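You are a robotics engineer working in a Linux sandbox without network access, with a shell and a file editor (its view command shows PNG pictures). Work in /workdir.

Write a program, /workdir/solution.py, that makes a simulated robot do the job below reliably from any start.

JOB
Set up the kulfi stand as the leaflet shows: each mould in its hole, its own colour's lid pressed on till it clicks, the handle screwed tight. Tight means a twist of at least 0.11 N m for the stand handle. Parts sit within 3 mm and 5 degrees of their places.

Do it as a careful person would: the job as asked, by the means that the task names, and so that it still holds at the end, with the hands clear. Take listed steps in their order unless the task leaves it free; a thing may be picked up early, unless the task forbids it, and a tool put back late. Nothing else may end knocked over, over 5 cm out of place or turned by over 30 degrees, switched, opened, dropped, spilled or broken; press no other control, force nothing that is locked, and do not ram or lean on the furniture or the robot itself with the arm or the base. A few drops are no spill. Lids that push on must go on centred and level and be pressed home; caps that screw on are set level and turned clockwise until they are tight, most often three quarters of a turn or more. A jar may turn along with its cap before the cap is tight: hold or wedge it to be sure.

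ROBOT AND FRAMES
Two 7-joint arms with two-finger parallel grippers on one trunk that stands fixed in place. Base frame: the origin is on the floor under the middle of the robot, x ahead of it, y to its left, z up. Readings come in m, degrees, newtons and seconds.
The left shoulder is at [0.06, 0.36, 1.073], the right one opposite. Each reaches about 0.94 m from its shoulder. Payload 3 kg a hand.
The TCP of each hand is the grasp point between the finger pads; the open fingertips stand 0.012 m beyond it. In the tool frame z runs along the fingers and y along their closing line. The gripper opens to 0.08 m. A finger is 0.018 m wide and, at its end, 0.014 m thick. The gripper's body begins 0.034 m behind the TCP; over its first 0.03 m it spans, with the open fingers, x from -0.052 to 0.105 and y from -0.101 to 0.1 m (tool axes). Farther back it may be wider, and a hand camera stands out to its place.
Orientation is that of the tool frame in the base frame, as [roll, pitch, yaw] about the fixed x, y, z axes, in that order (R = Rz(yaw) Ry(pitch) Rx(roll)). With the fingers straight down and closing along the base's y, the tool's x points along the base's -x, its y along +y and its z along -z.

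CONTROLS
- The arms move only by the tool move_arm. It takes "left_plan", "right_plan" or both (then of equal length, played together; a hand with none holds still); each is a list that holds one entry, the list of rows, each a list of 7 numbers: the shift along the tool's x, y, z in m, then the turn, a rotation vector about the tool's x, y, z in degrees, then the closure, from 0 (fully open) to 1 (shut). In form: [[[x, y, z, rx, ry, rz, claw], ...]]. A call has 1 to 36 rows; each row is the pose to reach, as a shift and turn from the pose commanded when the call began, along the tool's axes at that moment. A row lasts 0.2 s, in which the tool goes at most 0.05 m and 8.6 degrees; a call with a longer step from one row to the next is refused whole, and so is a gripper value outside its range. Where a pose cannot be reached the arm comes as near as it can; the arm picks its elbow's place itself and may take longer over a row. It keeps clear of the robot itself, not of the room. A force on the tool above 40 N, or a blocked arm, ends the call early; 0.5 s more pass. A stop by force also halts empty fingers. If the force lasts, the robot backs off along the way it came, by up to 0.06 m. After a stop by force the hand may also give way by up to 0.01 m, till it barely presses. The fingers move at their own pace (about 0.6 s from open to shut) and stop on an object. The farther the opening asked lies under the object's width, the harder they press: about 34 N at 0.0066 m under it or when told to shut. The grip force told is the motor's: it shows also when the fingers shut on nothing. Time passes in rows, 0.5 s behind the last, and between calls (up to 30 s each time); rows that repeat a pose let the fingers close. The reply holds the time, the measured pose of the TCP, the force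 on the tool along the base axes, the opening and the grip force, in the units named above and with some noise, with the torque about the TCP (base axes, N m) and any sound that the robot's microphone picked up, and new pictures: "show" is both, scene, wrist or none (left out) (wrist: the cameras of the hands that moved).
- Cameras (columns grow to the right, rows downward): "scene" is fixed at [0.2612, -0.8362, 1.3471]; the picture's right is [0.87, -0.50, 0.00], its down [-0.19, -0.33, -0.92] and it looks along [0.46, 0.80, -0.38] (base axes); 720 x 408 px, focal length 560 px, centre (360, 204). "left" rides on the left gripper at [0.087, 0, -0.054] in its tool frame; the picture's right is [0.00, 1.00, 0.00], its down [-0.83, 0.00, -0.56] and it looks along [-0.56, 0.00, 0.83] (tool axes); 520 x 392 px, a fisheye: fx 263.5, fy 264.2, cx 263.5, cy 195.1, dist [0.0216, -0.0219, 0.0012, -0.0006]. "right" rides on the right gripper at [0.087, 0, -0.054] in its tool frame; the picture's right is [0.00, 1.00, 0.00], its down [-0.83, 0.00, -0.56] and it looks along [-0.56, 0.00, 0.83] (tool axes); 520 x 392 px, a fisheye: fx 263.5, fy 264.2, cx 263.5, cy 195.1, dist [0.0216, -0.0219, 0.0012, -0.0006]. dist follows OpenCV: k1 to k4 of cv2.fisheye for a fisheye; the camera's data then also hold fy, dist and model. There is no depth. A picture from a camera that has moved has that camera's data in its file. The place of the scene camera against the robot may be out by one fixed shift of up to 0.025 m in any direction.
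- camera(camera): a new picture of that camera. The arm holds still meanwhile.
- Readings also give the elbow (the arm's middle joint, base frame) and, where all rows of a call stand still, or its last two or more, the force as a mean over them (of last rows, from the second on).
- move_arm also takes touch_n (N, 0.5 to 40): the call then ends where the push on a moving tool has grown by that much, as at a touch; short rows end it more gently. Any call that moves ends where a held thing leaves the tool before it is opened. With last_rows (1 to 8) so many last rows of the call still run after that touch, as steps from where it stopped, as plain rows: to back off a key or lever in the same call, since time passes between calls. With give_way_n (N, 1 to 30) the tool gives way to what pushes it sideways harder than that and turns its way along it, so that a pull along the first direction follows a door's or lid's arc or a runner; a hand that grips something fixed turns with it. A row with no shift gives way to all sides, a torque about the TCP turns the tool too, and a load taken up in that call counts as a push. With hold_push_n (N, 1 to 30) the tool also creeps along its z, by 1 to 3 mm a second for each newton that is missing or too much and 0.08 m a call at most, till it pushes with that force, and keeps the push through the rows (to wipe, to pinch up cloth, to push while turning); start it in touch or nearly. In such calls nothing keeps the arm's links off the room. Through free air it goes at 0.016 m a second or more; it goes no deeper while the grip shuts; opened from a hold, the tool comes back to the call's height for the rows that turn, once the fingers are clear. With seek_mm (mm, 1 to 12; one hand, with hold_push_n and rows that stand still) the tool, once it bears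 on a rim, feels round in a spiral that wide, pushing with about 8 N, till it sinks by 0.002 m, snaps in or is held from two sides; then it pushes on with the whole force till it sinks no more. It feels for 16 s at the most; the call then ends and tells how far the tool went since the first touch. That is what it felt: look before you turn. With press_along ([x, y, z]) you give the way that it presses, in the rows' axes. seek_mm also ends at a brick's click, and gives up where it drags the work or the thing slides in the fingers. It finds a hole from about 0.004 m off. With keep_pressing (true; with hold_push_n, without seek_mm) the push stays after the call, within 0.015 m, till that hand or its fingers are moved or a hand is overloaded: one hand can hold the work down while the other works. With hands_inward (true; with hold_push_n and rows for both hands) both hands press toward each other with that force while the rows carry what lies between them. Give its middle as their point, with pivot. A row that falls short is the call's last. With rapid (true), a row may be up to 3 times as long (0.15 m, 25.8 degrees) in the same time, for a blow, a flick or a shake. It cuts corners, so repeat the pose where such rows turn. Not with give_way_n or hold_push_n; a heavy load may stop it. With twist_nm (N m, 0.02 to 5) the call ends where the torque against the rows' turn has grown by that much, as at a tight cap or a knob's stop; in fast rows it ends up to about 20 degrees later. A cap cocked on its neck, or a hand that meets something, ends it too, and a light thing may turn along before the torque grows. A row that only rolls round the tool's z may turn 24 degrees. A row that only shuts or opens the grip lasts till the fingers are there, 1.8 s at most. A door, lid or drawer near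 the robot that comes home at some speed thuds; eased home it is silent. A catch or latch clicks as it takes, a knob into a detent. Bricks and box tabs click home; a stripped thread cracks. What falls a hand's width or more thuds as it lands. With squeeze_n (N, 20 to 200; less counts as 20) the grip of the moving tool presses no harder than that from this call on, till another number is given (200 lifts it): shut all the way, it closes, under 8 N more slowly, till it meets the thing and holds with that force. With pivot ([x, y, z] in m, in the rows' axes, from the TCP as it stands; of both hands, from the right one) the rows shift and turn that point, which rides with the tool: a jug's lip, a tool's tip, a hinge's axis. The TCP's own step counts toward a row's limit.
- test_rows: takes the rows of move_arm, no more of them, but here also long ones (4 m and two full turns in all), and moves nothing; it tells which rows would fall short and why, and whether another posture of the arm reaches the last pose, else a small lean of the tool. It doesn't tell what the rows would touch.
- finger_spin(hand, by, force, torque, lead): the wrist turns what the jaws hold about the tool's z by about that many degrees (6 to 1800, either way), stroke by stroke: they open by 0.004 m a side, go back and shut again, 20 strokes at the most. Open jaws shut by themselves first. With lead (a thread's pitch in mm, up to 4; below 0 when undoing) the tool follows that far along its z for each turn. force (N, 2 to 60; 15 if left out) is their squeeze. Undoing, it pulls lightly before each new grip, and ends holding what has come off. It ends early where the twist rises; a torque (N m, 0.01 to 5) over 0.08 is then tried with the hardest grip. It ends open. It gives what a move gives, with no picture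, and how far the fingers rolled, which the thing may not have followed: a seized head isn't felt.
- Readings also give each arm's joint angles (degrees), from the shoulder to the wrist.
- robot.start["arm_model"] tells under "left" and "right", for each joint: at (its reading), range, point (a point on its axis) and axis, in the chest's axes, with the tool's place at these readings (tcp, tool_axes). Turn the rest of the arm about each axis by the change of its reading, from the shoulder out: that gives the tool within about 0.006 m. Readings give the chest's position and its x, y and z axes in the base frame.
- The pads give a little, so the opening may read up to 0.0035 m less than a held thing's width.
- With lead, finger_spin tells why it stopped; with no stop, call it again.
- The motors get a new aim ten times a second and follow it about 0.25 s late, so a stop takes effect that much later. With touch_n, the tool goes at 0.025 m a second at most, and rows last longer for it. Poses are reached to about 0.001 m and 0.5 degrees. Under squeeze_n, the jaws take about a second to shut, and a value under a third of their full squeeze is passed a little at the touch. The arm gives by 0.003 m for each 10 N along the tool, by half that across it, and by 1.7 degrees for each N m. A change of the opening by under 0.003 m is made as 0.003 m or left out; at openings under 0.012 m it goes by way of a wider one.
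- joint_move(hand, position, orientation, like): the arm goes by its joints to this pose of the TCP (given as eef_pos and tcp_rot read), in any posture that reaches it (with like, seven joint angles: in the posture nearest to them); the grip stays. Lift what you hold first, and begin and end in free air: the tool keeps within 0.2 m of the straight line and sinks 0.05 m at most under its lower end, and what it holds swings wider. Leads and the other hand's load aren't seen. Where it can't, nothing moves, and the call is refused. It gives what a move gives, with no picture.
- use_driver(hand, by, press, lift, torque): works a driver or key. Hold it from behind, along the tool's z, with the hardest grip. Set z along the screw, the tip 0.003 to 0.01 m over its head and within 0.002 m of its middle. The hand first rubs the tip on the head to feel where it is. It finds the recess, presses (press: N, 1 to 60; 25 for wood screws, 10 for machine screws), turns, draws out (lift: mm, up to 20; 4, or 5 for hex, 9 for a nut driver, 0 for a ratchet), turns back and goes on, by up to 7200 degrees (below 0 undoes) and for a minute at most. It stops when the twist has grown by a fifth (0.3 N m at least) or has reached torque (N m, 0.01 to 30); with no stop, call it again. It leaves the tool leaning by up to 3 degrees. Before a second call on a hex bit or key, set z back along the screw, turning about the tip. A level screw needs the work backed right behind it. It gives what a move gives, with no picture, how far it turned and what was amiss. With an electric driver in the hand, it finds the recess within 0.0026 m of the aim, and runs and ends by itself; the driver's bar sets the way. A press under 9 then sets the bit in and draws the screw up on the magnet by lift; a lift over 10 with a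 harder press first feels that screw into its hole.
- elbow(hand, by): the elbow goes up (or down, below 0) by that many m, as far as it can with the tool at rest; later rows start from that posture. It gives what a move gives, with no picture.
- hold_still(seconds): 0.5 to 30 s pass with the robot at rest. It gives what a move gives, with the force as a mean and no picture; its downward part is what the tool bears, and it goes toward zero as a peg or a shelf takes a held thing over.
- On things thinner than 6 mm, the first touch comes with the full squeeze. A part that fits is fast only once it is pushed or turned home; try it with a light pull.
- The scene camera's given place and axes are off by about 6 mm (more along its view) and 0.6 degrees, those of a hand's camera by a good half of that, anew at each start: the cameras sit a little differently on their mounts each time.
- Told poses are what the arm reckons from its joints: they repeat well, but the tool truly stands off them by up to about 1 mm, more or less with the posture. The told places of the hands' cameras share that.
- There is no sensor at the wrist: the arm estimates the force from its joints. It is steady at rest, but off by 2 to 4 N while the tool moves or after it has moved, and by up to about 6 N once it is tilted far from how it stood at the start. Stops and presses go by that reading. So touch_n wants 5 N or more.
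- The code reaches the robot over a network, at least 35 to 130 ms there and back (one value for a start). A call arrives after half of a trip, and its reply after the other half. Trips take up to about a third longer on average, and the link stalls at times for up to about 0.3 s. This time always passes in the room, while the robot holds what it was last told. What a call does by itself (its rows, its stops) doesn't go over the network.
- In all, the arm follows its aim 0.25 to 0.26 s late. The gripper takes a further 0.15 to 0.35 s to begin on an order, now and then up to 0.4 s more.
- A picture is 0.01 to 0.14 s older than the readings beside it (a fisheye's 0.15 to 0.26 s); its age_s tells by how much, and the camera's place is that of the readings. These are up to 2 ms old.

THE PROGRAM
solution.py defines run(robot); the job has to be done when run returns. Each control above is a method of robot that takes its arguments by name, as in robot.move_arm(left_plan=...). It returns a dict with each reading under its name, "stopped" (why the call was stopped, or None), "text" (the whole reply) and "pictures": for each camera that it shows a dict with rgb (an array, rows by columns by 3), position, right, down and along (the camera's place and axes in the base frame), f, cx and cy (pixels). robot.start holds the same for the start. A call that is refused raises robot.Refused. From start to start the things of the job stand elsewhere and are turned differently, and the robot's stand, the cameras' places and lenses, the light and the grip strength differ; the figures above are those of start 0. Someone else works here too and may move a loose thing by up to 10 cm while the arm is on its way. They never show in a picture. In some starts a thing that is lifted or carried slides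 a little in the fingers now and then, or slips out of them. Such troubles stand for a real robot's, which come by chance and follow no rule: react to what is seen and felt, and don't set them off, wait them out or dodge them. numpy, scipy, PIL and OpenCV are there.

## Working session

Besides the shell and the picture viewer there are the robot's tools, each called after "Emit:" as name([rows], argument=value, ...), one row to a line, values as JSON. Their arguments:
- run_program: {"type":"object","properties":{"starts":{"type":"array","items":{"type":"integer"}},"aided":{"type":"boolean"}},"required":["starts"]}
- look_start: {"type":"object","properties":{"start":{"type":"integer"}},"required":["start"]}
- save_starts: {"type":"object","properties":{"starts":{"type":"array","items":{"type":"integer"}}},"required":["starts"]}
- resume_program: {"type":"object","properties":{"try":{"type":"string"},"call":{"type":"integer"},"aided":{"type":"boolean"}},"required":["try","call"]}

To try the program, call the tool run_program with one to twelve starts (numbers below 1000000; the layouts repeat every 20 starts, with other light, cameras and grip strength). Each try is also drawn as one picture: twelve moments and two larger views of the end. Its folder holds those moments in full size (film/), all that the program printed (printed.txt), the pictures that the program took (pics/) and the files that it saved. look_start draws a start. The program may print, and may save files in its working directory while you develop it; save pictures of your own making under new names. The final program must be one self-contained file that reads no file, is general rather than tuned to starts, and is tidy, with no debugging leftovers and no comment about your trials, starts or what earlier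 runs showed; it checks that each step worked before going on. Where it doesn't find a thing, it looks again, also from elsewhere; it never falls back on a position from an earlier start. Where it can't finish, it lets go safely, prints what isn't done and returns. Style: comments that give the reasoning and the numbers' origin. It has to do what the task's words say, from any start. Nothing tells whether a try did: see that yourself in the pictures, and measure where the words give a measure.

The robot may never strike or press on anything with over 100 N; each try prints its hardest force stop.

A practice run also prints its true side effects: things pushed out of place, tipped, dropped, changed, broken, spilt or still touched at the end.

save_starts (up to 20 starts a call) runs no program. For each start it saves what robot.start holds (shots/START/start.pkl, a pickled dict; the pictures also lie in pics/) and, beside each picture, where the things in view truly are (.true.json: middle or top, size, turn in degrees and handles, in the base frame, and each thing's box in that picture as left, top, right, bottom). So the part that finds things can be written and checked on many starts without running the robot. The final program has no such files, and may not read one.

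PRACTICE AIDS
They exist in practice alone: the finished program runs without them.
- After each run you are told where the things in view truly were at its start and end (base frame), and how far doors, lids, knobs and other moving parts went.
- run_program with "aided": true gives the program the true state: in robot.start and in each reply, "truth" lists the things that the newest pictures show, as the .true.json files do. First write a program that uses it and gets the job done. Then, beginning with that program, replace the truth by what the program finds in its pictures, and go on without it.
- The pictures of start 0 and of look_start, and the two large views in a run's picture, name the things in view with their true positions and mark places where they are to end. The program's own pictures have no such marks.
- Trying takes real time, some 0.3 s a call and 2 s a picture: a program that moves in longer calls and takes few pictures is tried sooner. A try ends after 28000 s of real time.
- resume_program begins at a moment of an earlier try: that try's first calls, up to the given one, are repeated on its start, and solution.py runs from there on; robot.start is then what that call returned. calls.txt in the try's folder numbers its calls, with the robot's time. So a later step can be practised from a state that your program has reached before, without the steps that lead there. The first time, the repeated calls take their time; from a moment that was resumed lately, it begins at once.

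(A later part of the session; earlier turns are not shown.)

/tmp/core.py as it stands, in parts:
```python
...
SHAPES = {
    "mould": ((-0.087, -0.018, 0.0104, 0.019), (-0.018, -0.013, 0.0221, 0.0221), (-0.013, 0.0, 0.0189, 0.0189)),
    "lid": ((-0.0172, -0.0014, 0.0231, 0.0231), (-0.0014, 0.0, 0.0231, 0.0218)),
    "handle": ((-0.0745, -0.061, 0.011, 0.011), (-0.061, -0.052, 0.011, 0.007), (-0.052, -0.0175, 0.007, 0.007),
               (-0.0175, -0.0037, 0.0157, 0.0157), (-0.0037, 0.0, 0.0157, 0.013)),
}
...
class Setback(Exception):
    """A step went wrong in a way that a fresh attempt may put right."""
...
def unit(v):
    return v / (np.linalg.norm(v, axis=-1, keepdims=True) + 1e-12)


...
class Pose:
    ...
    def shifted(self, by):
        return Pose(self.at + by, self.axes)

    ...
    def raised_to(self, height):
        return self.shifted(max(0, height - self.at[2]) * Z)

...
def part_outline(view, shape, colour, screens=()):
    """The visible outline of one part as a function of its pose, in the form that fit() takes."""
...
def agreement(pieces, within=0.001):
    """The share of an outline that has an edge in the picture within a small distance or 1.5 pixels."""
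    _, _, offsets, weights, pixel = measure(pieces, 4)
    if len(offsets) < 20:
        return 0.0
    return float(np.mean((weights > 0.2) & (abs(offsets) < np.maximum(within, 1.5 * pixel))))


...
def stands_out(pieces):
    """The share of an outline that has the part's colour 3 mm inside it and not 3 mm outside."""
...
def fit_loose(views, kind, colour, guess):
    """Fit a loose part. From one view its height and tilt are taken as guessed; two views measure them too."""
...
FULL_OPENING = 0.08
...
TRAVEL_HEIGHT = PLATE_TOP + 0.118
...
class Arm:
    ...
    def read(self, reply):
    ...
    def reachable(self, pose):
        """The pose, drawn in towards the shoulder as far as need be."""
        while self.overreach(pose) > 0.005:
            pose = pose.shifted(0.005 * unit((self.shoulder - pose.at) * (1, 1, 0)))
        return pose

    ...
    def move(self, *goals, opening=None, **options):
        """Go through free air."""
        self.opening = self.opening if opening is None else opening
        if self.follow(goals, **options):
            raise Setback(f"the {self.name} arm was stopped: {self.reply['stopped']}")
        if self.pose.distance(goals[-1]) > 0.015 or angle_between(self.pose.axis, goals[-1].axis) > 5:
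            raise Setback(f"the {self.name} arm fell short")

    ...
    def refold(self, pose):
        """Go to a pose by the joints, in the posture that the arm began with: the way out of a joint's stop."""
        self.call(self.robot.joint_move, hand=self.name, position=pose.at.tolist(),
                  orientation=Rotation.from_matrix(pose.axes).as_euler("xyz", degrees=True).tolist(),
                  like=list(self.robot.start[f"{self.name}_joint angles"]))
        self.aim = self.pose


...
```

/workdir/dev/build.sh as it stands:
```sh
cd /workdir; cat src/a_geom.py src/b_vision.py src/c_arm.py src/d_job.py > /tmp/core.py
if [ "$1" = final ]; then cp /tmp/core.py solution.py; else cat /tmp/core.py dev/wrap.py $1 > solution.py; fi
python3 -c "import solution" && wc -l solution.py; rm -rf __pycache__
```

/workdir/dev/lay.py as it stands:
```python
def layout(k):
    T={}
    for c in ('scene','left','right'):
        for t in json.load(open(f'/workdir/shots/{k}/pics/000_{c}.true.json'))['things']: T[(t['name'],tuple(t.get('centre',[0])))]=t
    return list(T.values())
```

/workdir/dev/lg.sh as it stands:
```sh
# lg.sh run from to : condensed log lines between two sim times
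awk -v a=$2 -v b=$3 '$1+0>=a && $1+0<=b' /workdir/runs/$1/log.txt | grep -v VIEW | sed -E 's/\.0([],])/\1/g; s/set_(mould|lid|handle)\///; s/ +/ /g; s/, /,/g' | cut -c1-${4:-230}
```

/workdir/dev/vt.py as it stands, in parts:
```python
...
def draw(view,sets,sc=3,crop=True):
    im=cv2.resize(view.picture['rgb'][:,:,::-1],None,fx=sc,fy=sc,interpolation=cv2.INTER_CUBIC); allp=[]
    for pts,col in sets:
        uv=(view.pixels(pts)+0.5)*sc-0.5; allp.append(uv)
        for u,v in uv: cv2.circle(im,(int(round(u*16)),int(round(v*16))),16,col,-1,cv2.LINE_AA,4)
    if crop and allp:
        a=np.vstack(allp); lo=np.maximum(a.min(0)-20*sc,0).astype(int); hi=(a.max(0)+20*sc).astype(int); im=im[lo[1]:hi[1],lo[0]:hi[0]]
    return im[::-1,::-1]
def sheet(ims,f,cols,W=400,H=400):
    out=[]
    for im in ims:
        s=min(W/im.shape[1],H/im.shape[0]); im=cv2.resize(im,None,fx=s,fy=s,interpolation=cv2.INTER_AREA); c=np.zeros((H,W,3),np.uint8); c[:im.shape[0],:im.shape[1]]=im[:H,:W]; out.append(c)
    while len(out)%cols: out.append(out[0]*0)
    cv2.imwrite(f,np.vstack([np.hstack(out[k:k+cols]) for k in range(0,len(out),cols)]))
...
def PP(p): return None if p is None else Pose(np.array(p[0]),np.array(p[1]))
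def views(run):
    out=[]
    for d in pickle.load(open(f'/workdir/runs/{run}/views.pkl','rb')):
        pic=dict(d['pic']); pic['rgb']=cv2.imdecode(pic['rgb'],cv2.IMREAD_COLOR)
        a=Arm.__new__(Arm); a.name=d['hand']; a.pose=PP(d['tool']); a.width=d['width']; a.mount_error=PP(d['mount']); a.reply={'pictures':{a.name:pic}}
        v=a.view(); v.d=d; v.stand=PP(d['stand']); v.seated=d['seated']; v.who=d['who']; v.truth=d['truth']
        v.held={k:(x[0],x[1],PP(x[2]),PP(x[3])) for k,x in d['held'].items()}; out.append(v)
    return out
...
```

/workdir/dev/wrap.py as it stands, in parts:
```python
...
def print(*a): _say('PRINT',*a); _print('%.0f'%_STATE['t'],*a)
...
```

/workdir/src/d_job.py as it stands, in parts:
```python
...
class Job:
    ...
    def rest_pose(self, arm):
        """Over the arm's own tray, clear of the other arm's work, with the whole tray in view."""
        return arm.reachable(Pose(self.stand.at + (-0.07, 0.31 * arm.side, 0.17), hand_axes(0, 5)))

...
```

```bash
cd /workdir; cat > /tmp/sl.py <<'E'
import re,glob,sys,numpy as np
for f in sorted(glob.glob('/workdir/runs/'+(sys.argv[1] if len(sys.argv)>1 else '01[2-9]')+'_*/log.txt')):
    L=open(f).read().split('\n'); out=[]
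    for i,l in enumerate(L):
        m=re.search(r'^ *(\S+) #\d+ HELD (\w+) q (\S+) change (\[.*?\]) (\[.*?\])',l)
        if m:
            d,r=np.array(eval(m.group(4))),np.array(eval(m.group(5))); ho='hand_over' in L[i-1]
            if float(m.group(3))<0.6 or (np.hypot(d[0],d[2])>(5.5 if ho else 4) or abs(r[1])>6): out.append('%.0f %s%s q%s (%.0f,%.0f) %.0f°'%(float(m.group(1)),m.group(2)[0],'H' if ho else '',m.group(3),d[0],d[2],r[1]))
    if out: print(f.split('/')[-2],'; '.join(out))
E
python3 /tmp/sl.py
cat > dev/inject2.py <<'E'

# ======================= development: deliberate faults, to practise the rarer recovery paths
_ptc=Job.press_till_click; _N={'weak':0,'place':0,'handle':0,'fold':0}
def _weak(self,arm,hole,force):
    if force==24 and hole in (0,3,1): print('INJECT weak press',hole); force=6
    _ptc(self,arm,hole,force)
Job.press_till_click=_weak
_pick=Job.pick
def _drop(arm):
    c=float(1-(arm.width+0.012)/FULL_OPENING); r=arm.robot
    r.move_arm(**{arm.name+'_plan':[[[0,0,0,0,0,0,c]]*2]},show='none'); r.move_arm(**{arm.name+'_plan':[[[0,0,0,0,0,0,1.0]]*2]},show='none')
def _pk(self,arm,part,hole):
    _pick(self,arm,part,hole)
    if part.kind=='handle' and not _N['handle']:
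        _N['handle']=1; print('INJECT',part)
        arm.move(arm.reachable(arm.aim.shifted(0.015*Z+0.03*unit((self.stand.at-arm.aim.at)*(1,1,0))))); _drop(arm)
    if part.kind=='lid' and hole==4 and not _N['fold']:
        _N['fold']=1; print('INJECT refold'); arm.move(arm.reachable(arm.aim.raised_to(TRAVEL_HEIGHT))); arm.refold(self.rest_pose(arm)); raise Setback('injected')
Job.pick=_pk
E
sh dev/build.sh dev/inject2.py
```

```text
012_start103 51 mH q0.90 (7,-0) -1°
012_start104 179 mH q0.87 (-5,3) 3°
012_start109 459 l q0.59 (0,-1) -1°
012_start110 188 mH q0.86 (6,-1) -1°
012_start111 98 mH q0.81 (0,-5) -23°; 146 mH q0.65 (-9,1) 1°; 404 l q0.54 (-1,1) -1°
012_start113 188 mH q0.93 (3,-5) -3°
012_start115 191 mH q0.92 (-5,3) 1°
012_start117 275 mH q0.51 (-2,1) -2°; 319 l q0.55 (-1,-0) -1°; 458 l q0.56 (-2,1) -0°; 463 l q0.51 (-2,1) -1°
012_start119 299 m q0.55 (-0,3) -1°
013_start200 68 m q0.89 (-6,6) 21°; 576 h q0.86 (2,11) 0°
013_start207 52 mH q0.89 (4,-3) 0°; 512 l q0.75 (-3,0) 13°; 514 l q0.54 (-2,4) 6°
013_start216 199 mH q0.82 (-3,12) 4°; 565 hH q0.50 (1,2) 14°
013_start218 158 m q0.98 (-4,4) -0°; 259 m q0.81 (1,6) -0°
014_start300 154 m q0.90 (-1,5) -0°; 186 mH q0.67 (11,-8) -27°; 536 h q0.86 (-3,3) 2°
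014_start301 189 mH q0.78 (6,-1) -1°
014_start302 158 m q0.90 (-4,2) 1°; 208 m q0.87 (-4,2) 2°; 482 l q0.54 (-2,-0) -1°
014_start303 203 m q0.90 (-3,3) 3°; 296 m q0.50 (-1,2) -0°; 451 l q0.56 (-0,-0) -1°
014_start304 108 m q0.98 (-2,6) 2°; 443 l q0.59 (-1,1) -1°; 449 l q0.52 (-3,2) 3°; 454 l q0.50 (-4,2) 5°; 489 h q0.81 (1,4) 1°
014_start307 140 mH q0.79 (-8,-0) -2°
014_start308 156 m q0.98 (-4,2) 2°
014_start311 110 m q0.86 (-0,6) 4°; 322 l q0.57 (-0,-0) -1°; 484 l q0.51 (-1,0) -1°
1481 solution.py
```

Emit:
run_program(starts=[200,205,213,218], aided=true)

```text
start 200: the program ran to its end; ended at 782 s after 365 calls; force stops 0; side effects: none; picture: runs/015_start200/film.png
truly, at the start (base frame, m): kulfi stand middle [0.744, -0.002, 0.907], turned -90.0 degrees; green kulfi mould middle [0.783, 0.31, 0.882], turned -88.0 degrees; orange kulfi mould middle [0.783, 0.23, 0.882], turned -88.0 degrees; pink kulfi mould middle [0.783, 0.15, 0.882], turned -88.0 degrees; green kulfi mould middle [0.772, -0.274, 0.882], turned -87.0 degrees; orange kulfi mould middle [0.772, -0.354, 0.882], turned -87.0 degrees; pink kulfi mould middle [0.772, -0.194, 0.882], turned -87.0 degrees; green mould lid middle [0.678, 0.15, 0.873], turned 180.0 degrees; orange mould lid middle [0.678, 0.31, 0.873], turned 180.0 degrees; pink mould lid middle [0.678, 0.23, 0.873], turned 180.0 degrees; green mould lid middle [0.668, -0.274, 0.873], turned -180.0 degrees; orange mould lid middle [0.668, -0.354, 0.873], turned -180.0 degrees; pink mould lid middle [0.668, -0.194, 0.873], turned -180.0 degrees; stand handle middle [0.764, -0.475, 0.902], turned -178.0 degrees; grey tray middle [0.73, -0.274, 0.866], turned -90.0 degrees; blue tray middle [0.74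, 0.23, 0.866], turned -90.0 degrees
truly, at the end (base frame, m): kulfi stand middle [0.745, -0.003, 0.907], turned -88.0 degrees; green kulfi mould middle [0.747, -0.062, 0.916], turned 131.0 degrees; orange kulfi mould middle [0.798, -0.03, 0.916], turned 157.0 degrees; pink kulfi mould middle [0.695, -0.035, 0.916], turned 118.0 degrees; green kulfi mould middle [0.743, 0.057, 0.916], turned 92.0 degrees; orange kulfi mould middle [0.692, 0.024, 0.916], turned 56.0 degrees; pink kulfi mould middle [0.795, 0.029, 0.916], turned 81.0 degrees; green mould lid middle [0.742, 0.057, 0.956], turned -163.0 degrees; orange mould lid middle [0.692, 0.024, 0.955], turned 77.0 degrees; pink mould lid middle [0.795, 0.029, 0.956], turned 132.0 degrees; green mould lid middle [0.747, -0.062, 0.955], turned -163.0 degrees; orange mould lid middle [0.798, -0.03, 0.955], turned -122.0 degrees; pink mould lid middle [0.695, -0.035, 0.956], turned 137.0 degrees; stand handle middle [0.745, -0.003, 0.98], turned 48.0 degrees; grey tray middle [0.737, -0.271, 0.866], turned -88.0 degrees; blue tray middle [0.74, 0.23, 0.866], turned -90.0 degrees
truly, parts that move: kitchen scale tare button slides from 0 (shut) to 2 (open) mm: -0 at the start, -0 to -0 on the way, -0 at the end
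339 INJECT weak press 0
413 INJECT refold
415 Setback: injected.
477 INJECT weak press 3
544 INJECT weak press 1
572 INJECT white handle
582 Setback: the white handle slipped out of the right hand.
782 The kulfi stand is set up.

start 205: the program ran to its end; ended at 982 s after 408 calls; force stops 0; side effects: none; picture: runs/015_start205/film.png
truly, at the start (base frame, m): kulfi stand middle [0.624, 0.044, 0.907], turned -90.0 degrees; green kulfi mould middle [0.683, 0.36, 0.882], turned -88.0 degrees; orange kulfi mould middle [0.683, 0.28, 0.882], turned -88.0 degrees; pink kulfi mould middle [0.683, 0.2, 0.882], turned -88.0 degrees; green kulfi mould middle [0.682, -0.22, 0.882], turned -88.0 degrees; orange kulfi mould middle [0.682, -0.3, 0.882], turned -88.0 degrees; pink kulfi mould middle [0.682, -0.14, 0.882], turned -88.0 degrees; green mould lid middle [0.578, 0.2, 0.873], turned 180.0 degrees; orange mould lid middle [0.578, 0.36, 0.873], turned 180.0 degrees; pink mould lid middle [0.578, 0.28, 0.873], turned 180.0 degrees; green mould lid middle [0.578, -0.22, 0.873], turned 180.0 degrees; orange mould lid middle [0.578, -0.3, 0.873], turned 180.0 degrees; pink mould lid middle [0.578, -0.14, 0.873], turned 180.0 degrees; stand handle middle [0.64, -0.432, 0.902], turned -145.0 degrees; grey tray middle [0.64, -0.22, 0.866], turned -90.0 degrees; blue tray middle [0.64, 0.28, 0.866], turned -90.0 degrees
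truly, at the end (base frame, m): kulfi stand middle [0.621, 0.043, 0.907], turned -89.0 degrees; green kulfi mould middle [0.621, -0.017, 0.916], turned 136.0 degrees; orange kulfi mould middle [0.568, 0.071, 0.916], turned 151.0 degrees; pink kulfi mould middle [0.569, 0.012, 0.916], turned 115.0 degrees; green kulfi mould middle [0.619, 0.103, 0.916], turned 90.0 degrees; orange kulfi mould middle [0.673, 0.014, 0.916], turned 60.0 degrees; pink kulfi mould middle [0.672, 0.076, 0.916], turned 80.0 degrees; green mould lid middle [0.619, 0.103, 0.955], turned -155.0 degrees; orange mould lid middle [0.673, 0.014, 0.955], turned 70.0 degrees; pink mould lid middle [0.671, 0.076, 0.956], turned 129.0 degrees; green mould lid middle [0.621, -0.017, 0.955], turned -163.0 degrees; orange mould lid middle [0.568, 0.071, 0.955], turned -130.0 degrees; pink mould lid middle [0.569, 0.012, 0.956], turned -89.0 degrees; stand handle middle [0.598, -0.385, 0.874], turned -137.0 degrees; kitchen scale tare button middle [0.564, 0.475, 0.879], slid to -0.0 (shut 0.0, open 0.002); grey tray middle [0.64, -0.22, 0.866], turned -90.0 degrees
truly, parts that move: kitchen scale tare button slides from 0 (shut) to 2 (open) mm: -0 at the start, -0 to -0 on the way, -0 at the end
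329 INJECT weak press 0
346 Setback: the pink lid does not click.
361 Setback: the pink lid does not click.
377 Setback: the pink lid does not click.
393 Setback: the pink lid does not click.
408 Setback: the pink lid does not click.
449 INJECT refold
452 Setback: injected.
484 Setback: the right hand missed the green lid.
548 INJECT weak press 3
569 Setback: the pink lid does not click.
584 Setback: the pink lid does not click.
598 Setback: the pink lid does not click.
613 Setback: the pink lid does not click.
628 Setback: the pink lid does not click.
675 INJECT weak press 1
704 INJECT white handle
712 Setback: the white handle slipped out of the right hand.
781 Setback: the white handle is no longer where it was.
860 Setback: the white handle is not clear from close by.
921 Setback: the white handle is not clear from close by.
982 Setback: the white handle is not clear from close by.
982 Not done: the lid of the pink mould at 30 degrees has not clicked; the lid of the pink mould at -150 degrees has not clicked; the handle is not on.

start 213: the program ran to its end; ended at 803 s after 388 calls; force stops 0; side effects: none; picture: runs/015_start213/film.png
truly, at the start (base frame, m): kulfi stand middle [0.636, -0.032, 0.907], turned -89.0 degrees; green kulfi mould middle [0.683, 0.31, 0.882], turned -88.0 degrees; orange kulfi mould middle [0.683, 0.23, 0.882], turned -88.0 degrees; pink kulfi mould middle [0.683, 0.15, 0.882], turned -88.0 degrees; green kulfi mould middle [0.682, -0.27, 0.882], turned -88.0 degrees; orange kulfi mould middle [0.682, -0.35, 0.882], turned -88.0 degrees; pink kulfi mould middle [0.682, -0.19, 0.882], turned -88.0 degrees; green mould lid middle [0.578, 0.15, 0.873], turned 180.0 degrees; orange mould lid middle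 [0.578, 0.31, 0.873], turned 180.0 degrees; pink mould lid middle [0.578, 0.23, 0.873], turned 180.0 degrees; green mould lid middle [0.578, -0.27, 0.873], turned 180.0 degrees; orange mould lid middle [0.578, -0.35, 0.873], turned 180.0 degrees; pink mould lid middle [0.578, -0.19, 0.873], turned 180.0 degrees; stand handle middle [0.628, -0.478, 0.902], turned -177.0 degrees; grey tray middle [0.64, -0.27, 0.866], turned -90.0 degrees; kitchen scale tare button middle [0.564, 0.425, 0.879], slid to -0.0 (shut 0.0, open 0.002)
truly, at the end (base frame, m): kulfi stand middle [0.635, -0.032, 0.907], turned -90.0 degrees; green kulfi mould middle [0.634, -0.092, 0.916], turned 131.0 degrees; orange kulfi mould middle [0.686, -0.062, 0.916], turned 156.0 degrees; pink kulfi mould middle [0.686, -0.002, 0.916], turned 140.0 degrees; green kulfi mould middle [0.635, 0.027, 0.916], turned 89.0 degrees; orange kulfi mould middle [0.583, -0.003, 0.916], turned 55.0 degrees; pink kulfi mould middle [0.584, -0.062, 0.916], turned 66.0 degrees; green mould lid middle [0.634, 0.027, 0.956], turned -176.0 degrees; orange mould lid middle [0.583, -0.003, 0.955], turned 74.0 degrees; pink mould lid middle [0.584, -0.063, 0.956], turned 134.0 degrees; green mould lid middle [0.634, -0.092, 0.955], turned -166.0 degrees; orange mould lid middle [0.686, -0.062, 0.955], turned -126.0 degrees; pink mould lid middle [0.686, -0.002, 0.956], turned 104.0 degrees; stand handle middle [0.635, -0.032, 0.98], turned -111.0 degrees; blue tray middle [0.64, 0.23, 0.866], turned -90.0 degrees; grey tray middle [0.64, -0.27, 0.866], turned -90.0 degrees
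truly, parts that move: kitchen scale tare button slides from 0 (shut) to 2 (open) mm: -0 at the start, -0 to -0 on the way, -0 at the end
331 INJECT weak press 0
384 INJECT refold
387 Setback: injected.
449 INJECT weak press 3
470 Setback: the pink lid does not click.
485 Setback: the pink lid does not click.
501 Setback: the pink lid does not click.
517 Setback: the pink lid does not click.
532 Setback: the pink lid does not click.
579 INJECT weak press 1
607 INJECT white handle
614 Setback: the white handle slipped out of the right hand.
803 Not done: the lid of the pink mould at -150 degrees has not clicked.

start 218: the program ran to its end; ended at 859 s after 415 calls; force stops 0; side effects: none; picture: runs/015_start218/film.png
truly, at the start (base frame, m): kulfi stand middle [0.623, -0.121, 0.907], turned -88.0 degrees; green kulfi mould middle [0.675, 0.22, 0.882], turned -86.0 degrees; orange kulfi mould middle [0.678, 0.14, 0.882], turned -86.0 degrees; pink kulfi mould middle [0.68, 0.06, 0.882], turned -86.0 degrees; green kulfi mould middle [0.682, -0.37, 0.882], turned -88.0 degrees; orange kulfi mould middle [0.682, -0.45, 0.882], turned -88.0 degrees; pink kulfi mould middle [0.682, -0.29, 0.882], turned -88.0 degrees; green mould lid middle [0.576, 0.056, 0.873], turned -178.0 degrees; orange mould lid middle [0.571, 0.216, 0.873], turned -178.0 degrees; pink mould lid middle [0.573, 0.136, 0.873], turned -178.0 degrees; green mould lid middle [0.578, -0.37, 0.873], turned 180.0 degrees; orange mould lid middle [0.578, -0.45, 0.873], turned 180.0 degrees; pink mould lid middle [0.578, -0.29, 0.873], turned -180.0 degrees; stand handle middle [0.627, -0.572, 0.902], turned -153.0 degrees; blue tray middle [0.635, 0.138, 0.866], turned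 -88.0 degrees; kitchen scale tare button middle [0.564, 0.325, 0.879], slid to -0.0 (shut 0.0, open 0.002)
truly, at the end (base frame, m): kulfi stand middle [0.621, -0.121, 0.907], turned -90.0 degrees; green kulfi mould middle [0.621, -0.181, 0.916], turned 125.0 degrees; orange kulfi mould middle [0.673, -0.15, 0.916], turned 154.0 degrees; pink kulfi mould middle [0.673, -0.092, 0.916], turned 128.0 degrees; green kulfi mould middle [0.621, -0.062, 0.916], turned 89.0 degrees; orange kulfi mould middle [0.569, -0.092, 0.916], turned 55.0 degrees; pink kulfi mould middle [0.57, -0.151, 0.916], turned 61.0 degrees; green mould lid middle [0.621, -0.062, 0.956], turned -169.0 degrees; orange mould lid middle [0.569, -0.092, 0.955], turned 76.0 degrees; pink mould lid middle [0.569, -0.151, 0.956], turned 136.0 degrees; green mould lid middle [0.621, -0.181, 0.955], turned -174.0 degrees; orange mould lid middle [0.673, -0.15, 0.955], turned -113.0 degrees; pink mould lid middle [0.673, -0.092, 0.956], turned 99.0 degrees; stand handle middle [0.621, -0.121, 0.98], turned -116.0 degrees; blue tray middle [0.635, 0.139, 0.866], turned -88.0 degrees; grey tray middle [0.64, -0.372, 0.866], turned -90.0 degrees
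truly, parts that move: kitchen scale tare button slides from 0 (shut) to 2 (open) mm: -0 at the start, -0 to -0 on the way, -0 at the end
328 INJECT weak press 0
356 Setback: the right hand missed the orange lid.
410 INJECT refold
413 Setback: injected.
476 INJECT weak press 3
497 Setback: the pink lid does not click.
511 Setback: the pink lid does not click.
526 Setback: the pink lid does not click.
540 Setback: the pink lid does not click.
556 Setback: the pink lid does not click.
603 INJECT weak press 1
633 INJECT white handle
641 Setback: the white handle slipped out of the right hand.
696 Setback: the left arm fell short.
859 Not done: the lid of the pink mould at -150 degrees has not clicked.
```

```bash
cd /workdir; sh dev/lg.sh 015_start205 322 362 300; echo; sh dev/lg.sh 015_start205 675 692 300; grep -h -E "press_till_click 8 \{'hold_push_n': 30" runs/015_*/log.txt | sed -E 's/ +/ /g; s/push_lid\/press_till_click 8//; s/q \[.*\]//' | cut -c1-230 | awk 'NR%2==1'
```

```text
 325.2 #139 l seat_lid/lower_on/line_up 15 [671.2,75.6,1007.5] [179.9,9.8,130.1] w 0.0457 F [0.1,-1.1,0.3] T 0.11 q [-2,23,29,102,-9,48,-20] miss [0.8,-0.1,-0.7]
 325.2 #139 HELD lid q 0.66 change [1.2,0.3,-1.4] [-1,-1.2,0.2] | fit err [0.7,-0,0.7] tilt 1.6/0 | prior err [1.1,-1.2,-0.5] tilt 0.2/0 kept
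 325.2 #139 STAND q 0.81 moved 0.4 err [-1.1,0.2,-0] tilt 0.0/0 yaw 31.2
 326.6 #140 l seat_lid/lower_on 2 [670.4,76.2,985] [-180,10.2,130.2] w 0.0457 F [-0.6,-0.3,0.8] T 0.18 q [-2,25,28,104,-10,45,-20] miss [0.1,0.1,-0.2]
 329.3 #141 l seat_lid/lower_on 10 {'touch_n': 7} [670.6,75.9,964.8] [-180,10.1,130.2] w 0.0457 F [0.1,-0.7,1.2] T 0.0 q [-1,26,28,105,-11,43,-19] stopped in row 10 (left hand): the force on the tool changed by as much as was asked; the commanded pose now lies on the row's line,as far along as t mis
 329.3 #141 PRINT INJECT weak press 0
 331.5 #142 l seat_lid/_weak/press_till_click 8 {'hold_push_n': 6} [670.4,76.1,964.6] [-180,10.2,130.2] w 0.0457 F [-0.2,-0.7,6] T -0.01 q [-1,26,28,105,-11,43,-19]
 332.3 #143 l seat_lid/_weak/press_till_click 1 [670.5,76,964.7] [-180,10.2,130.2] w 0.0457 F [-0.2,-1,3.4] T 0.0 q [-1,26,28,105,-11,43,-19] miss [0.1,-0.1,0.1]
 333.5 #144 l release 2 [670.2,76.1,963.6] [-180,10.1,129.7] w 0.0537 F [-0.4,-1.1,1.2] T 0.02 q [-1,26,28,105,-11,43,-20] heard: snap
 335.1 #145 l release 5 [669.9,76.1,1038.2] [-180,10.1,129.7] w 0.0537 F [-0.7,-0.8,1] T 0.0 q [-2,21,30,101,-7,52,-21] miss [-0.5,0,-1.4]
 335.1 #145 STAND q 0.85 moved 1.2 err [-1.1,1.2,-0] tilt 0.0/0 yaw 31.1
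 335.1 #145 SEATED 0 lid True q 0.83 [-0.3,0.9,2.7]
 337.4 #146 l push_lid/look_at_place 8 [670.1,77.4,1032.4] [179.7,9.9,155.1] w 0.0537 F [0,-0.5,1.4] T 0.14 q [3,20,24,102,-11,50,7] miss [-0.2,0.3,-0.3]
 337.4 #146 STAND q 0.73 moved 1.0 err [-1.1,0.2,-0] tilt 0.0/0 yaw 31.1
 337.4 #146 PLACE left lid 0 merit 12.0 [-55,-10,0] tilt 0
 339.8 #147 l push_lid 8 [674.5,70.5,996.1] [-179.7,10,125] w 0.0 F [0.5,-1.2,0.7] T -0.06 q [-1,25,28,101,-8,48,-26] miss [0.3,-0.2,0]
 342.3 #148 l push_lid 9 {'touch_n': 7} [674.6,70.8,978.1] [179.8,9.8,125] w 0.0 F [-0.3,-0.7,2.3] T 0.16 q [-0,26,28,102,-10,46,-25] stopped in row 9 (left hand): the force on the tool changed by as much as was asked; the commanded pose now lies on the row's line,as far along as th miss [0.4,0.1,8]
 344.5 #149 l push_lid/_weak/press_till_click 8 {'hold_push_n': 30} [675.2,70.4,977.8] [179.2,10.2,124.9] w 0.0 F [-3.8,2.9,30.1] T 0.16 q [-0,26,27,102,-10,45,-25]
 345.3 #150 l push_lid/_weak/press_till_click 1 [675.3,70.3,978] [179.5,10.1,124.9] w 0.0 F [-0.1,0.6,15.5] T 0.14 q [-0,26,27,102,-10,45,-25] miss [0.1,-0.1,0.2]
 346.3 #151 l push_lid 2 [675.1,70.8,1020.1] [179.9,9.9,125] w 0.0 F [0.9,-1.1,0] T -0.01 q [-1,23,28,100,-8,51,-26] miss [-0.1,0.5,-7.8]
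 346.3 #151 PRINT Setback: the pink lid does not click.
 347.3 #152 l recover/withdraw 2 [670.1,78.1,1068.6] [179.8,9.8,125] w 0.0 F [-0.8,-0.8,-1] T 0.13 q [-2,19,29,98,-5,56,-27] miss [0,0.3,-0.8]
 349.5 #153 l recover/withdraw/park 8 [549,355.3,1112.5] [-179.7,5.4,-179.7] w 0.0 F [-0.2,-1.2,0.7] T 0.0 q [-16,-15,16,130,5,60,-3] miss [0.1,0.1,0.5]
 352.3 #154 l push_lid/look_at_place 11 [669.3,75.7,1031.4] [179.9,9.7,155] w 0.0539 F [-1.7,-0.5,1] T -0.03 q [-2,21,30,102,-14,50,8] miss [-1,-0.5,-1.3]
 352.3 #154 STAND q 0.74 moved 0.5 err [-0.7,-0.1,-0] tilt 0.0/0 yaw 31.1
 352.3 #154 PLACE left lid 0 merit 12.0 [-55,-10,0] tilt 0
 354.9 #155 l push_lid 8 [673.8,69.8,996.3] [-179.9,10,124.8] w 0.0 F [-0.9,-1,0.9] T 0.11 q [-5,26,34,102,-12,48,-24] miss [-0.8,-0.5,0.2]
 357.2 #156 l push_lid 9 {'touch_n': 7} [674,70.3,978.1] [-179.9,10,124.8] w 0.0 F [-0.1,-0.9,1.8] T 0.08 q [-5,28,33,102,-13,46,-23] stopped in row 9 (left hand): the force on the tool changed by as much as was asked; the commanded pose now lies on the row's line,as far along as th miss [-0.6,-0,8]
 359.4 #157 l push_lid/_weak/press_till_click 8 {'hold_push_n': 30} [674.5,70,977.6] [179.6,10.3,124.7] w 0.0 F [-4.8,1.1,29] T 0.1 q [-5,28,33,102,-13,46,-23]
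 360.3 #158 l push_lid/_weak/press_till_click 1 [674.5,70,977.8] [179.9,10.2,124.8] w 0.0 F [-0.5,-1,13.6] T 0.1 q [-5,28,33,102,-13,46,-23] miss [0,0,0.2]
 361.2 #159 l push_lid 2 [674,70.1,1020.7] [-179.9,10,124.8] w 0.0 F [-1.3,-1.5,-1.1] T 0.09 q [-6,24,34,100,-11,51,-24] miss [-0.5,0.1,-7]
 361.2 #159 PRINT Setback: the pink lid does not click.

 675.3 #314 l seat_lid/lower_on 10 {'touch_n': 7} [619.2,103.1,964.1] [179.9,10,169.8] w 0.0454 F [-0.1,-0.1,1.2] T 0.06 q [-28,25,55,117,-34,43,38] stopped in row 10 (left hand): the force on the tool changed by as much as was asked; the commanded pose now lies on the row's line,as far along as t m
 675.3 #314 PRINT INJECT weak press 1
 677.5 #315 l seat_lid/_weak/press_till_click 8 {'hold_push_n': 6} [619.5,102.9,964] [179.9,10,169.8] w 0.0454 F [-0.2,0.2,5.1] T 0.05 q [-27,25,55,117,-34,43,38]
 678.3 #316 l seat_lid/_weak/press_till_click 1 [619.5,102.9,964.1] [180,10,169.8] w 0.0454 F [0.1,-0.5,1.3] T 0.06 q [-27,25,55,117,-34,43,38] miss [0,0,0.1]
 679.7 #317 l release 2 [619.5,102.9,964.1] [180,10,169.8] w 0.0536 F [-0.1,-0.3,0.5] T 0.06 q [-27,25,55,117,-34,43,38]
 681.3 #318 l release 5 [618.8,102.6,1038.5] [180,10,169.8] w 0.0536 F [-0.2,-1,-0.6] T 0.01 q [-33,18,62,114,-24,50,31] miss [-0.7,-0.3,-0.6]
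 681.3 #318 STAND q 0.05 moved 0.2 err [-0.6,-0.1,-0] tilt 0.0/0 yaw 31.3
 681.3 #318 SEATED 1 lid True q 0.76 [0.6,-0.1,2.3]
 683.3 #319 l push_lid/look_at_place 4 [619.2,102.8,1032.2] [-179.7,9.7,155.7] w 0.0536 F [-0.5,-0.2,1.4] T 0.01 q [-37,21,66,115,-25,49,17] miss [0.2,-0.1,-0.5]
 683.3 #319 STAND q 0.08 moved 0.2 err [-0.7,-0.2,-0] tilt 0.0/0 yaw 31.3
 683.3 #319 PLACE left lid 1 merit 12.0 [-20,-10,-0] tilt 0
 685.5 #320 l push_lid 1 [625.1,100.6,996.1] [-179.8,10,160.1] w 0.0 F [0.2,0.8,1] T 0.1 q [-31,24,60,115,-30,46,24] miss [-0.2,0.2,0]
 687.9 #321 l push_lid 9 {'touch_n': 7} [625.7,100.4,978.3] [-179.8,10,160.1] w 0.0 F [-0.9,1.2,2.2] T 0.09 q [-29,25,57,116,-32,44,26] stopped in row 9 (left hand): the force on the tool changed by as much as was asked; the commanded pose now lies on the row's line,as far along as th miss [0.4,-0,8
 690.1 #322 l push_lid/_weak/press_till_click 8 {'hold_push_n': 30} [626.4,99.8,976.5] [179.7,10.1,160] w 0.0 F [-3.6,3.4,29.4] T -0.01 q [-28,25,56,116,-32,44,26] heard: snap
 690.9 #323 l push_lid/_weak/press_till_click 1 [626.3,99.8,976.9] [179.9,10,160] w 0.0 F [0.4,-0.1,10.5] T 0.0 q [-28,25,56,116,-32,44,26] miss [-0.1,0,0.4]
 691.9 #324 l push_lid 2 [625,99.9,1022.7] [179.9,9.9,160.1] w 0.0 F [-0.6,0.4,0.3] T -0.03 q [-32,21,61,114,-26,48,22] miss [-1.3,0.1,-4]
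 353.6 #150 l push_lid/_weak/press_till_click 8 {'hold_push_n': 30} [794.6, 23.6, 978.8] [179.6, 10.6, 130.1] w 0.0 F [-1.9, 3.2, 29.8] T 0.01 
 557.5 #247 l push_lid/_weak/press_till_click 8 {'hold_push_n': 30} [746.1, 55.6, 978.9] [-179.9, 10.8, 155.2] w 0.0 F [-5.3, 3.0, 29.3] T 0.11 
 359.4 #157 l push_lid/_weak/press_till_click 8 {'hold_push_n': 30} [674.5, 70.0, 977.6] [179.6, 10.3, 124.7] w 0.0 F [-4.8, 1.1, 29.0] T 0.1 
 390.8 #173 l push_lid/_weak/press_till_click 8 {'hold_push_n': 30} [674.7, 69.9, 977.9] [179.6, 10.2, 124.9] w 0.0 F [-4.3, 1.9, 29.7] T 0.1 
 567.2 #257 l push_lid/_weak/press_till_click 8 {'hold_push_n': 30} [575.0, 9.4, 977.8] [179.8, 10.3, 145.1] w 0.0 F [-3.3, 3.3, 28.9] T 0.0 
 596.1 #273 l push_lid/_weak/press_till_click 8 {'hold_push_n': 30} [575.5, 9.3, 977.8] [179.7, 10.1, 144.9] w 0.0 F [-3.1, 3.5, 30.7] T 0.04 
 625.9 #289 l push_lid/_weak/press_till_click 8 {'hold_push_n': 30} [575.7, 9.0, 977.7] [179.8, 10.3, 145.1] w 0.0 F [-3.5, 3.8, 29.5] T 0.07 
 346.3 #150 r push_lid/_weak/press_till_click 8 {'hold_push_n': 30} [689.1, 1.8, 978.1] [180.0, 10.7, -150.3] w 0.0 F [-2.0, -3.1, 30.3] T 0.2 
 483.7 #219 r push_lid/_weak/press_till_click 8 {'hold_push_n': 30} [586.7, -66.4, 978.0] [179.6, 9.9, 149.9] w 0.0 F [-5.0, -4.1, 30.8] T 0.17 
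 515.5 #235 r push_lid/_weak/press_till_click 8 {'hold_push_n': 30} [586.6, -67.2, 978.0] [179.4, 9.9, 149.9] w 0.0 F [-4.6, -3.0, 29.5] T 0.13 
 593.3 #275 l push_lid/_weak/press_till_click 8 {'hold_push_n': 30} [638.5, 22.9, 977.9] [-179.8, 10.5, 159.9] w 0.0 F [-8.3, 4.2, 29.9] T 0.0 
 494.9 #225 r push_lid/_weak/press_till_click 8 {'hold_push_n': 30} [572.1, -155.6, 978.3] [179.6, 10.4, 150.2] w 0.0 F [-2.6, -3.5, 29.8] T 0.09 
 524.2 #241 r push_lid/_weak/press_till_click 8 {'hold_push_n': 30} [572.3, -154.8, 978.2] [179.6, 10.1, 150.2] w 0.0 F [-4.6, -3.3, 31.7] T 0.01 
 553.8 #257 r push_lid/_weak/press_till_click 8 {'hold_push_n': 30} [572.7, -154.9, 978.1] [179.5, 10.1, 149.9] w 0.0 F [-5.3, -1.6, 30.6] T 0.09 
```

```bash
cd /workdir; sh dev/lg.sh 015_start218 655 740 250 | cut -c1-250; sh dev/lg.sh 015_start205 715 800 200 | grep -E "PICK|LOOSE|PRINT"; cat > /tmp/t16.py <<'E'
exec(open('/workdir/dev/vt.py').read())
ims=[]
V=views('015_start205')
c=[v for v in V if ('measure' in v.who or 'survey' in v.who) and v.d['hand']=='right' and len(v.seated)==6 and set(v.seated.values())=={'lid'}][1:]
for v in c[:9]:
    t=[t for t in v.truth if t['name']=='stand handle']
    print(v.d['call'],v.who,t and (t[0]['centre'],t[0].get('tilt')))
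    S=[]
    for h in [PP(p[2]) for p in v.d['loose'] if p[0]=='handle']:
        s,p=fit_loose([v],'handle','white',h); o=part_outline(v,SHAPES['handle'],'white')(p)
        print('    ',h.at,h.axis,'->',round(s,2),round(stands_out(o),2),round(agreement(o),2),p.at); S.append((o[0][2],(0,255,0)))
    ims.append(draw(v,S,2,False))
sheet(ims[:6],'/workdir/v/a.png',3,520,392)
E
python3 /tmp/t16.py
```

```text
 657.8 #309 r _pk/pick/close_in/measure_loose 14 [606.3,-524.7,1060] [-179.9,9.9,-78.6] w 0.0799 F [-0.2,-0.5,1.8] T -0.03 q [4,8,-25,110,13,68,-127] miss [0.8,0.2,0]
 662.9 #310 r _pk/pick/close_in/measure_loose 5 {'touch_n': 10} [591,-572.8,970.4] [-179.9,9.8,-78.9] w 0.0799 F [1,1.1,1.4] T 0.05 q [4,15,-30,115,18,59,-137] miss [-0.1,-0,0.1]
 666.0 #311 r _pk/pick/close_in/measure_loose 4 {'touch_n': 10} [605.1,-524.6,950.6] [-179.9,9.8,-78.9] w 0.0799 F [-0.8,-1.1,1.2] T -0.02 q [7,16,-27,117,19,55,-133] miss [-0.4,0.3,0.3]
 666.0 #311 PICK right handle white merit 12.0 [102,-10,0] [595.6,-474.9,884.5] [-0.21,0.97,0.14] err [0.7,-2.1,2.3] tilt 82.0/80
 667.4 #312 r _pk/pick 1 [606.2,-523.1,933] [179.8,10.2,-77.9] w 0.0561 F [0,-0.4,0.7] T -0.21 q [6,18,-26,117,20,54,-134] miss [-0.1,-0.2,-0.1]
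 669.9 #313 r _pk/pick 10 {'touch_n': 10} [604.3,-514.6,883.9] [-180,10,-77.6] w 0.0561 F [-0.8,-1.2,1.7] T -0.09 q [5,22,-24,119,24,48,-137] miss [-0.1,-0.2,0]
 671.5 #314 r _pk/pick 2 {'squeeze_n': 200} [604.3,-514.6,883.9] [-180,10,-77.6] w 0.018 F [-0.9,-1.3,1.7] T -0.09 q [5,22,-24,119,24,48,-137]
 672.4 #315 r _pk/pick 2 [605.7,-519.4,912.5] [179.9,10,-77.6] w 0.018 F [-1.1,-0.7,-0.9] T -0.15 q [5,20,-24,118,21,51,-135] miss [0.2,0.2,-0.9]
 676.6 #316 r hand_over 14 [578.5,-129.5,1060.1] [-179.5,55.8,-89.7] w 0.0173 F [-1.7,2.1,-0.7] T -0.22 q [18,2,-7,126,67,62,-120] miss [-0.1,-0.5,-0.2]
 680.6 #317 l hand_over 17 [577.7,-80.1,1119.4] [179.9,46.1,89.9] w 0.0639 F [2.1,0.6,2.2] T -0.13 q [143,-55,-92,110,-30,36,-38] miss [-0.6,-0.6,-0.5]
 682.5 #318 r hand_over 3 [578.2,-128.3,1060.2] [-179.5,55.8,-89.7] w 0.0173 F [-2,0.1,-1.7] T -0.31 q [18,2,-7,126,68,62,-120] miss [-0.3,1,-0]
 682.5 #318 HELD handle q 0.51 change [2.1,-0.7,1.4] [-0,0.9,-0.1] | fit err [1,-1,0.4] tilt 37.1/36 | prior err [0.2,-0.5,2.5] tilt 36.2/36 kept
 684.5 #319 l hand_over 1 [578.2,-90.4,1103.7] [-180,46.1,90.1] w 0.0639 F [2.9,1.1,1.2] T -0.1 q [146,-55,-94,109,-31,34,-37] miss [0.1,-0.3,-0.1]
 686.3 #320 l hand_over 5 {'touch_n': 10} [578,-105,1084.4] [179.9,46.2,90] w 0.0639 F [2.4,1.7,2.6] T -0.18 q [149,-56,-97,108,-32,32,-37] miss [-0.1,-0.1,0.7]
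 687.8 #321 l hand_over 2 {'squeeze_n': 200} [578,-104.9,1083.9] [179.9,46.2,90] w 0.0303 F [2.6,1.6,1.7] T -0.12 q [149,-56,-97,108,-32,32,-37]
 689.4 #322 r hand_over 2 [578.2,-128.3,1060.3] [-179.5,55.8,-89.7] w 0.0602 F [-1.2,1.3,-0.2] T -0.27 q [18,2,-7,126,68,62,-120]
 693.3 #323 r hand_over 17 [549.2,-431.4,1111.2] [-179.9,4.8,-179.8] w 0.0602 F [0.6,1.8,0.2] T -0.23 q [-5,-14,-3,129,-0,60,-8] miss [0.6,-0.2,-0.8]
 693.3 #323 PLACE left handle None merit 12.0 [-40,-10,0] tilt 0
 695.7 #324 l seat_handle/lower_on/line_up 12 [609.8,-116.2,1065.2] [-177.1,18.4,129.5] w 0.0303 F [0.6,0.6,1.1] T 0.03 q [164,-66,-91,88,-70,72,22] left hand out of reach,approached as far as the arm can: row 8 (row 8: joint 1 at its end (1 is at th
 695.7 #324 PRINT Setback: the left arm fell short.
 696.5 #325 l recover/withdraw 1 [609.3,-116.5,1065.3] [-177,18.4,129.5] w 0.0303 F [0.6,0.7,1.1] T 0.02 q [164,-66,-91,88,-70,72,22] miss [-0.5,-0.3,0.1]
 698.6 #326 l recover/withdraw/park 8 [548.9,188.1,1112.3] [-179.9,4.8,179.8] w 0.0303 F [-0.7,1.4,-1.6] T 0.02 q [114,-58,-70,119,-56,87,59] miss [0.3,-0.7,0.3]
 700.6 #327 l recover/withdraw/park 0 {'hand': 'left','by': 0.3} [548.7,188.5,1111.8] [179.8,5.1,179.7] w 0.0303 F [0.5,1.1,-1] T 0.06 q [71,-14,-48,124,-14,62,30] left hand out of reach,approached as far as the arm can: row 1
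 700.6 #327 PLACE left handle None merit 12.0 [-40,-10,0] tilt 0
 703.6 #328 l seat_handle/lower_on/line_up 12 [618.4,-121.7,1054.4] [179.9,10.2,139.7] w 0.0299 F [0.2,0.9,0.1] T 0.19 q [66,34,-34,82,21,60,-10] miss [-0.3,-0.4,-0.2]
 703.6 #328 HELD handle q 0.71 change [1,0.7,2.9] [0,2,-0] | fit err [0.5,0.1,1.3] tilt 1.9/0 | prior err [1.4,-1.6,4.3] tilt 0.2/0 
 703.6 #328 STAND q 0.86 moved 1.7 err [0.1,-0.3,-0] tilt 0.0/0 yaw 30.2
 705.0 #329 l seat_handle/lower_on 2 [619.3,-123.1,1034.7] [179.7,12.1,140] w 0.0299 F [-0.3,0.7,-0.2] T 0.1 q [67,34,-33,85,21,55,-10] miss [0,0.3,0.1]
 706.7 #330 l seat_handle/lower_on 10 {'touch_n': 7} [618.7,-122.6,1024.1] [179.7,12,140.1] w 0.0299 F [0.4,1.6,0.9] T 0.01 q [66,34,-33,86,21,54,-11] stopped in row 6 (left hand): the force on the tool changed by as much as was asked; the commanded 
 707.5 #331 l seat_handle/lower_on 1 [619.7,-123.2,1057.4] [179.6,12,140] w 0.0299 F [0.4,1.2,-0.1] T 0.0 q [66,33,-33,83,20,58,-10] miss [1,-0.6,-0.2]
 707.5 #331 PLACE left handle None merit 12.0 [-40,-12,0] tilt 0
 708.6 #332 l seat_handle/lower_on/line_up 3 [619.5,-123.1,1057.8] [-179.8,12.2,140.1] w 0.0299 F [0.1,2,0.5] T 0.07 q [66,32,-33,83,20,58,-10] miss [0.2,0.3,0.2]
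 708.6 #332 HELD handle q 0.65 change [-0.9,-0.1,-0.5] [0.1,0.7,-0] | fit err [0.5,0.6,2.4] tilt 0.6/2 | prior err [0.3,0.8,1.7] tilt 0.3/2 kept
 708.6 #332 STAND q 0.87 moved 0.5 err [0.3,-0.8,-0] tilt 0.0/0 yaw 30.2
 710.0 #333 l seat_handle/lower_on 2 [619.3,-123.9,1035.6] [-179.8,12.2,140.2] w 0.0299 F [0.3,1.4,0.3] T 0.07 q [66,33,-32,85,21,55,-10] miss [-0.1,-0,1]
 711.7 #334 l seat_handle/lower_on 10 {'touch_n': 7} [619.5,-124.3,1026.2] [-179.8,12.1,140.1] w 0.0299 F [1.9,0.7,2.7] T 0.06 q [66,34,-31,86,21,54,-10] stopped in row 6 (left hand): the force on the tool changed by as much as was asked; the command
 712.5 #335 l seat_handle/lower_on 1 [619.2,-124.5,1057.3] [-179.9,12.1,140.1] w 0.0299 F [0,0.8,-0.3] T -0.01 q [65,32,-32,83,20,58,-9] miss [-0.3,-0.2,-0.3]
 712.5 #335 PLACE left handle None merit 12.0 [-40,-12,0] tilt 0
 713.6 #336 l seat_handle/lower_on/line_up 3 [619.2,-124.5,1057.5] [-179.8,12.1,140.1] w 0.0299 F [0.5,0.5,-0.5] T -0.04 q [65,32,-32,83,20,58,-9] miss [-0.2,-0.6,-0.1]
 713.6 #336 HELD handle q 0.64 change [0.3,-0.2,-0.8] [-0.1,0.4,0] | fit err [-0.6,0.9,2.1] tilt 0.4/2 | prior err [-0,0.5,1.4] tilt 0.2/2 kept
 713.6 #336 STAND q 0.86 moved 0.2 err [0.1,-0.6,-0] tilt 0.0/0 yaw 30.2
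 715.1 #337 l seat_handle/lower_on 2 [619.8,-123.7,1034.7] [179.9,12.1,139.7] w 0.0299 F [1.2,0.8,1] T 0.18 q [65,33,-31,85,20,55,-10] miss [0.5,0,0.1]
 716.9 #338 l seat_handle/lower_on 10 {'touch_n': 7} [619.1,-122.7,1024.8] [179.9,12,139.7] w 0.0299 F [0.2,1.6,-0.5] T 0.1 q [65,34,-30,86,20,54,-10] stopped in row 6 (left hand): the force on the tool changed by as much as was asked; the commanded 
 734.6 #339 l seat_handle/lower_on 2 {'hold_push_n': 10,'seek_mm': 4} [619.8,-123.8,1018.5] [179.9,12.2,139.4] w 0.0299 F [0.1,2.1,9] T 0.05 q [63,33,-28,86,19,52,-10] the left tool went since the first touch: [-0.0007,-0.0002,0]
 735.4 #340 l seat_handle/lower_on 1 [619.2,-123.3,1018.3] [179.9,12.3,139.8] w 0.0299 F [1.8,0.8,3.3] T 0.03 q [63,33,-28,87,19,52,-10] miss [-0.6,0.5,-0.2]
 736.8 #341 l release 2 [619.1,-123.6,1017.2] [179.9,12.1,139.8] w 0.05 F [0.8,0.8,1.2] T 0.02 q [63,33,-28,86,19,52,-10]
 738.3 #342 l release 5 [619.5,-123.4,1092.5] [179.9,12.1,139.8] w 0.05 F [0.4,1.3,-0.2] T 0.19 q [62,30,-28,80,16,61,-8] miss [0,0.1,-0.9]
 738.3 #342 STAND q 0.88 moved 0.8 err [0.7,-0.8,-0] tilt 0.0/0 yaw 30.5
 738.3 #342 SEATED None handle True q 0.84 [0.4,0.3,2.7]
 724.0 #340 LOOSE [('hw',[567,-363,880])]
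 724.0 #340 PICK right handle white merit 12.0 [144,-10,0] [567.2,-363.2,880] [-0.81,0.58,0.09] err [-0.5,-0,2.7] tilt 85.0/85
 746.4 #345 PICK right handle white merit 12.0 [144,-10,0] [567.4,-363.3,880] [-0.81,0.58,0.09] err [-0.2,-0.1,2.7] tilt 85.0/85
 767.4 #350 PICK right handle white merit 12.0 [144,-10,0] [567.2,-362.9,880] [-0.81,0.58,0.09] err [-0.4,0.3,2.7] tilt 85.0/85
 780.7 #353 PRINT Setback: the white handle is no longer where it was.
 795.6 #359 LOOSE [('hw',[567,-363,880])]
 795.6 #359 PICK right handle white merit 12.0 [144,-10,0] [567.3,-363,880] [-0.81,0.58,0.09] err [-0.3,0.2,2.7] tilt 85.0/85
340 survey ([0.598, -0.385, 0.874], 85)
342 _pk/pick/close_in/measure_loose ([0.598, -0.385, 0.874], 85)
     [ 0.57 -0.36  0.88] [-0.81  0.58  0.09] -> 0.71 0.71 0.85 [ 0.57 -0.37  0.88]
343 _pk/pick/close_in/measure_loose ([0.598, -0.385, 0.874], 85)
     [ 0.57 -0.36  0.88] [-0.81  0.58  0.09] -> 0.51 0.51 0.71 [ 0.57 -0.37  0.88]
347 _pk/pick/close_in/measure_loose ([0.598, -0.385, 0.874], 85)
     [ 0.57 -0.36  0.88] [-0.81  0.58  0.09] -> 0.71 0.71 0.86 [ 0.57 -0.37  0.88]
348 _pk/pick/close_in/measure_loose ([0.598, -0.385, 0.874], 85)
     [ 0.57 -0.36  0.88] [-0.81  0.58  0.09] -> 0.53 0.53 0.71 [ 0.57 -0.37  0.88]
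352 _pk/pick/close_in/measure_loose ([0.598, -0.385, 0.874], 85)
     [ 0.57 -0.36  0.88] [-0.81  0.58  0.09] -> 0.68 0.68 0.85 [ 0.57 -0.37  0.88]
353 _pk/pick/close_in/measure_loose ([0.598, -0.385, 0.874], 85)
     [ 0.57 -0.36  0.88] [-0.81  0.58  0.09] -> 0.53 0.53 0.69 [ 0.57 -0.37  0.88]
359 survey ([0.598, -0.385, 0.874], 85)
361 _pk/pick/close_in/measure_loose ([0.598, -0.385, 0.874], 85)
     [ 0.57 -0.36  0.88] [-0.81  0.58  0.09] -> 0.69 0.69 0.85 [ 0.57 -0.37  0.88]
```

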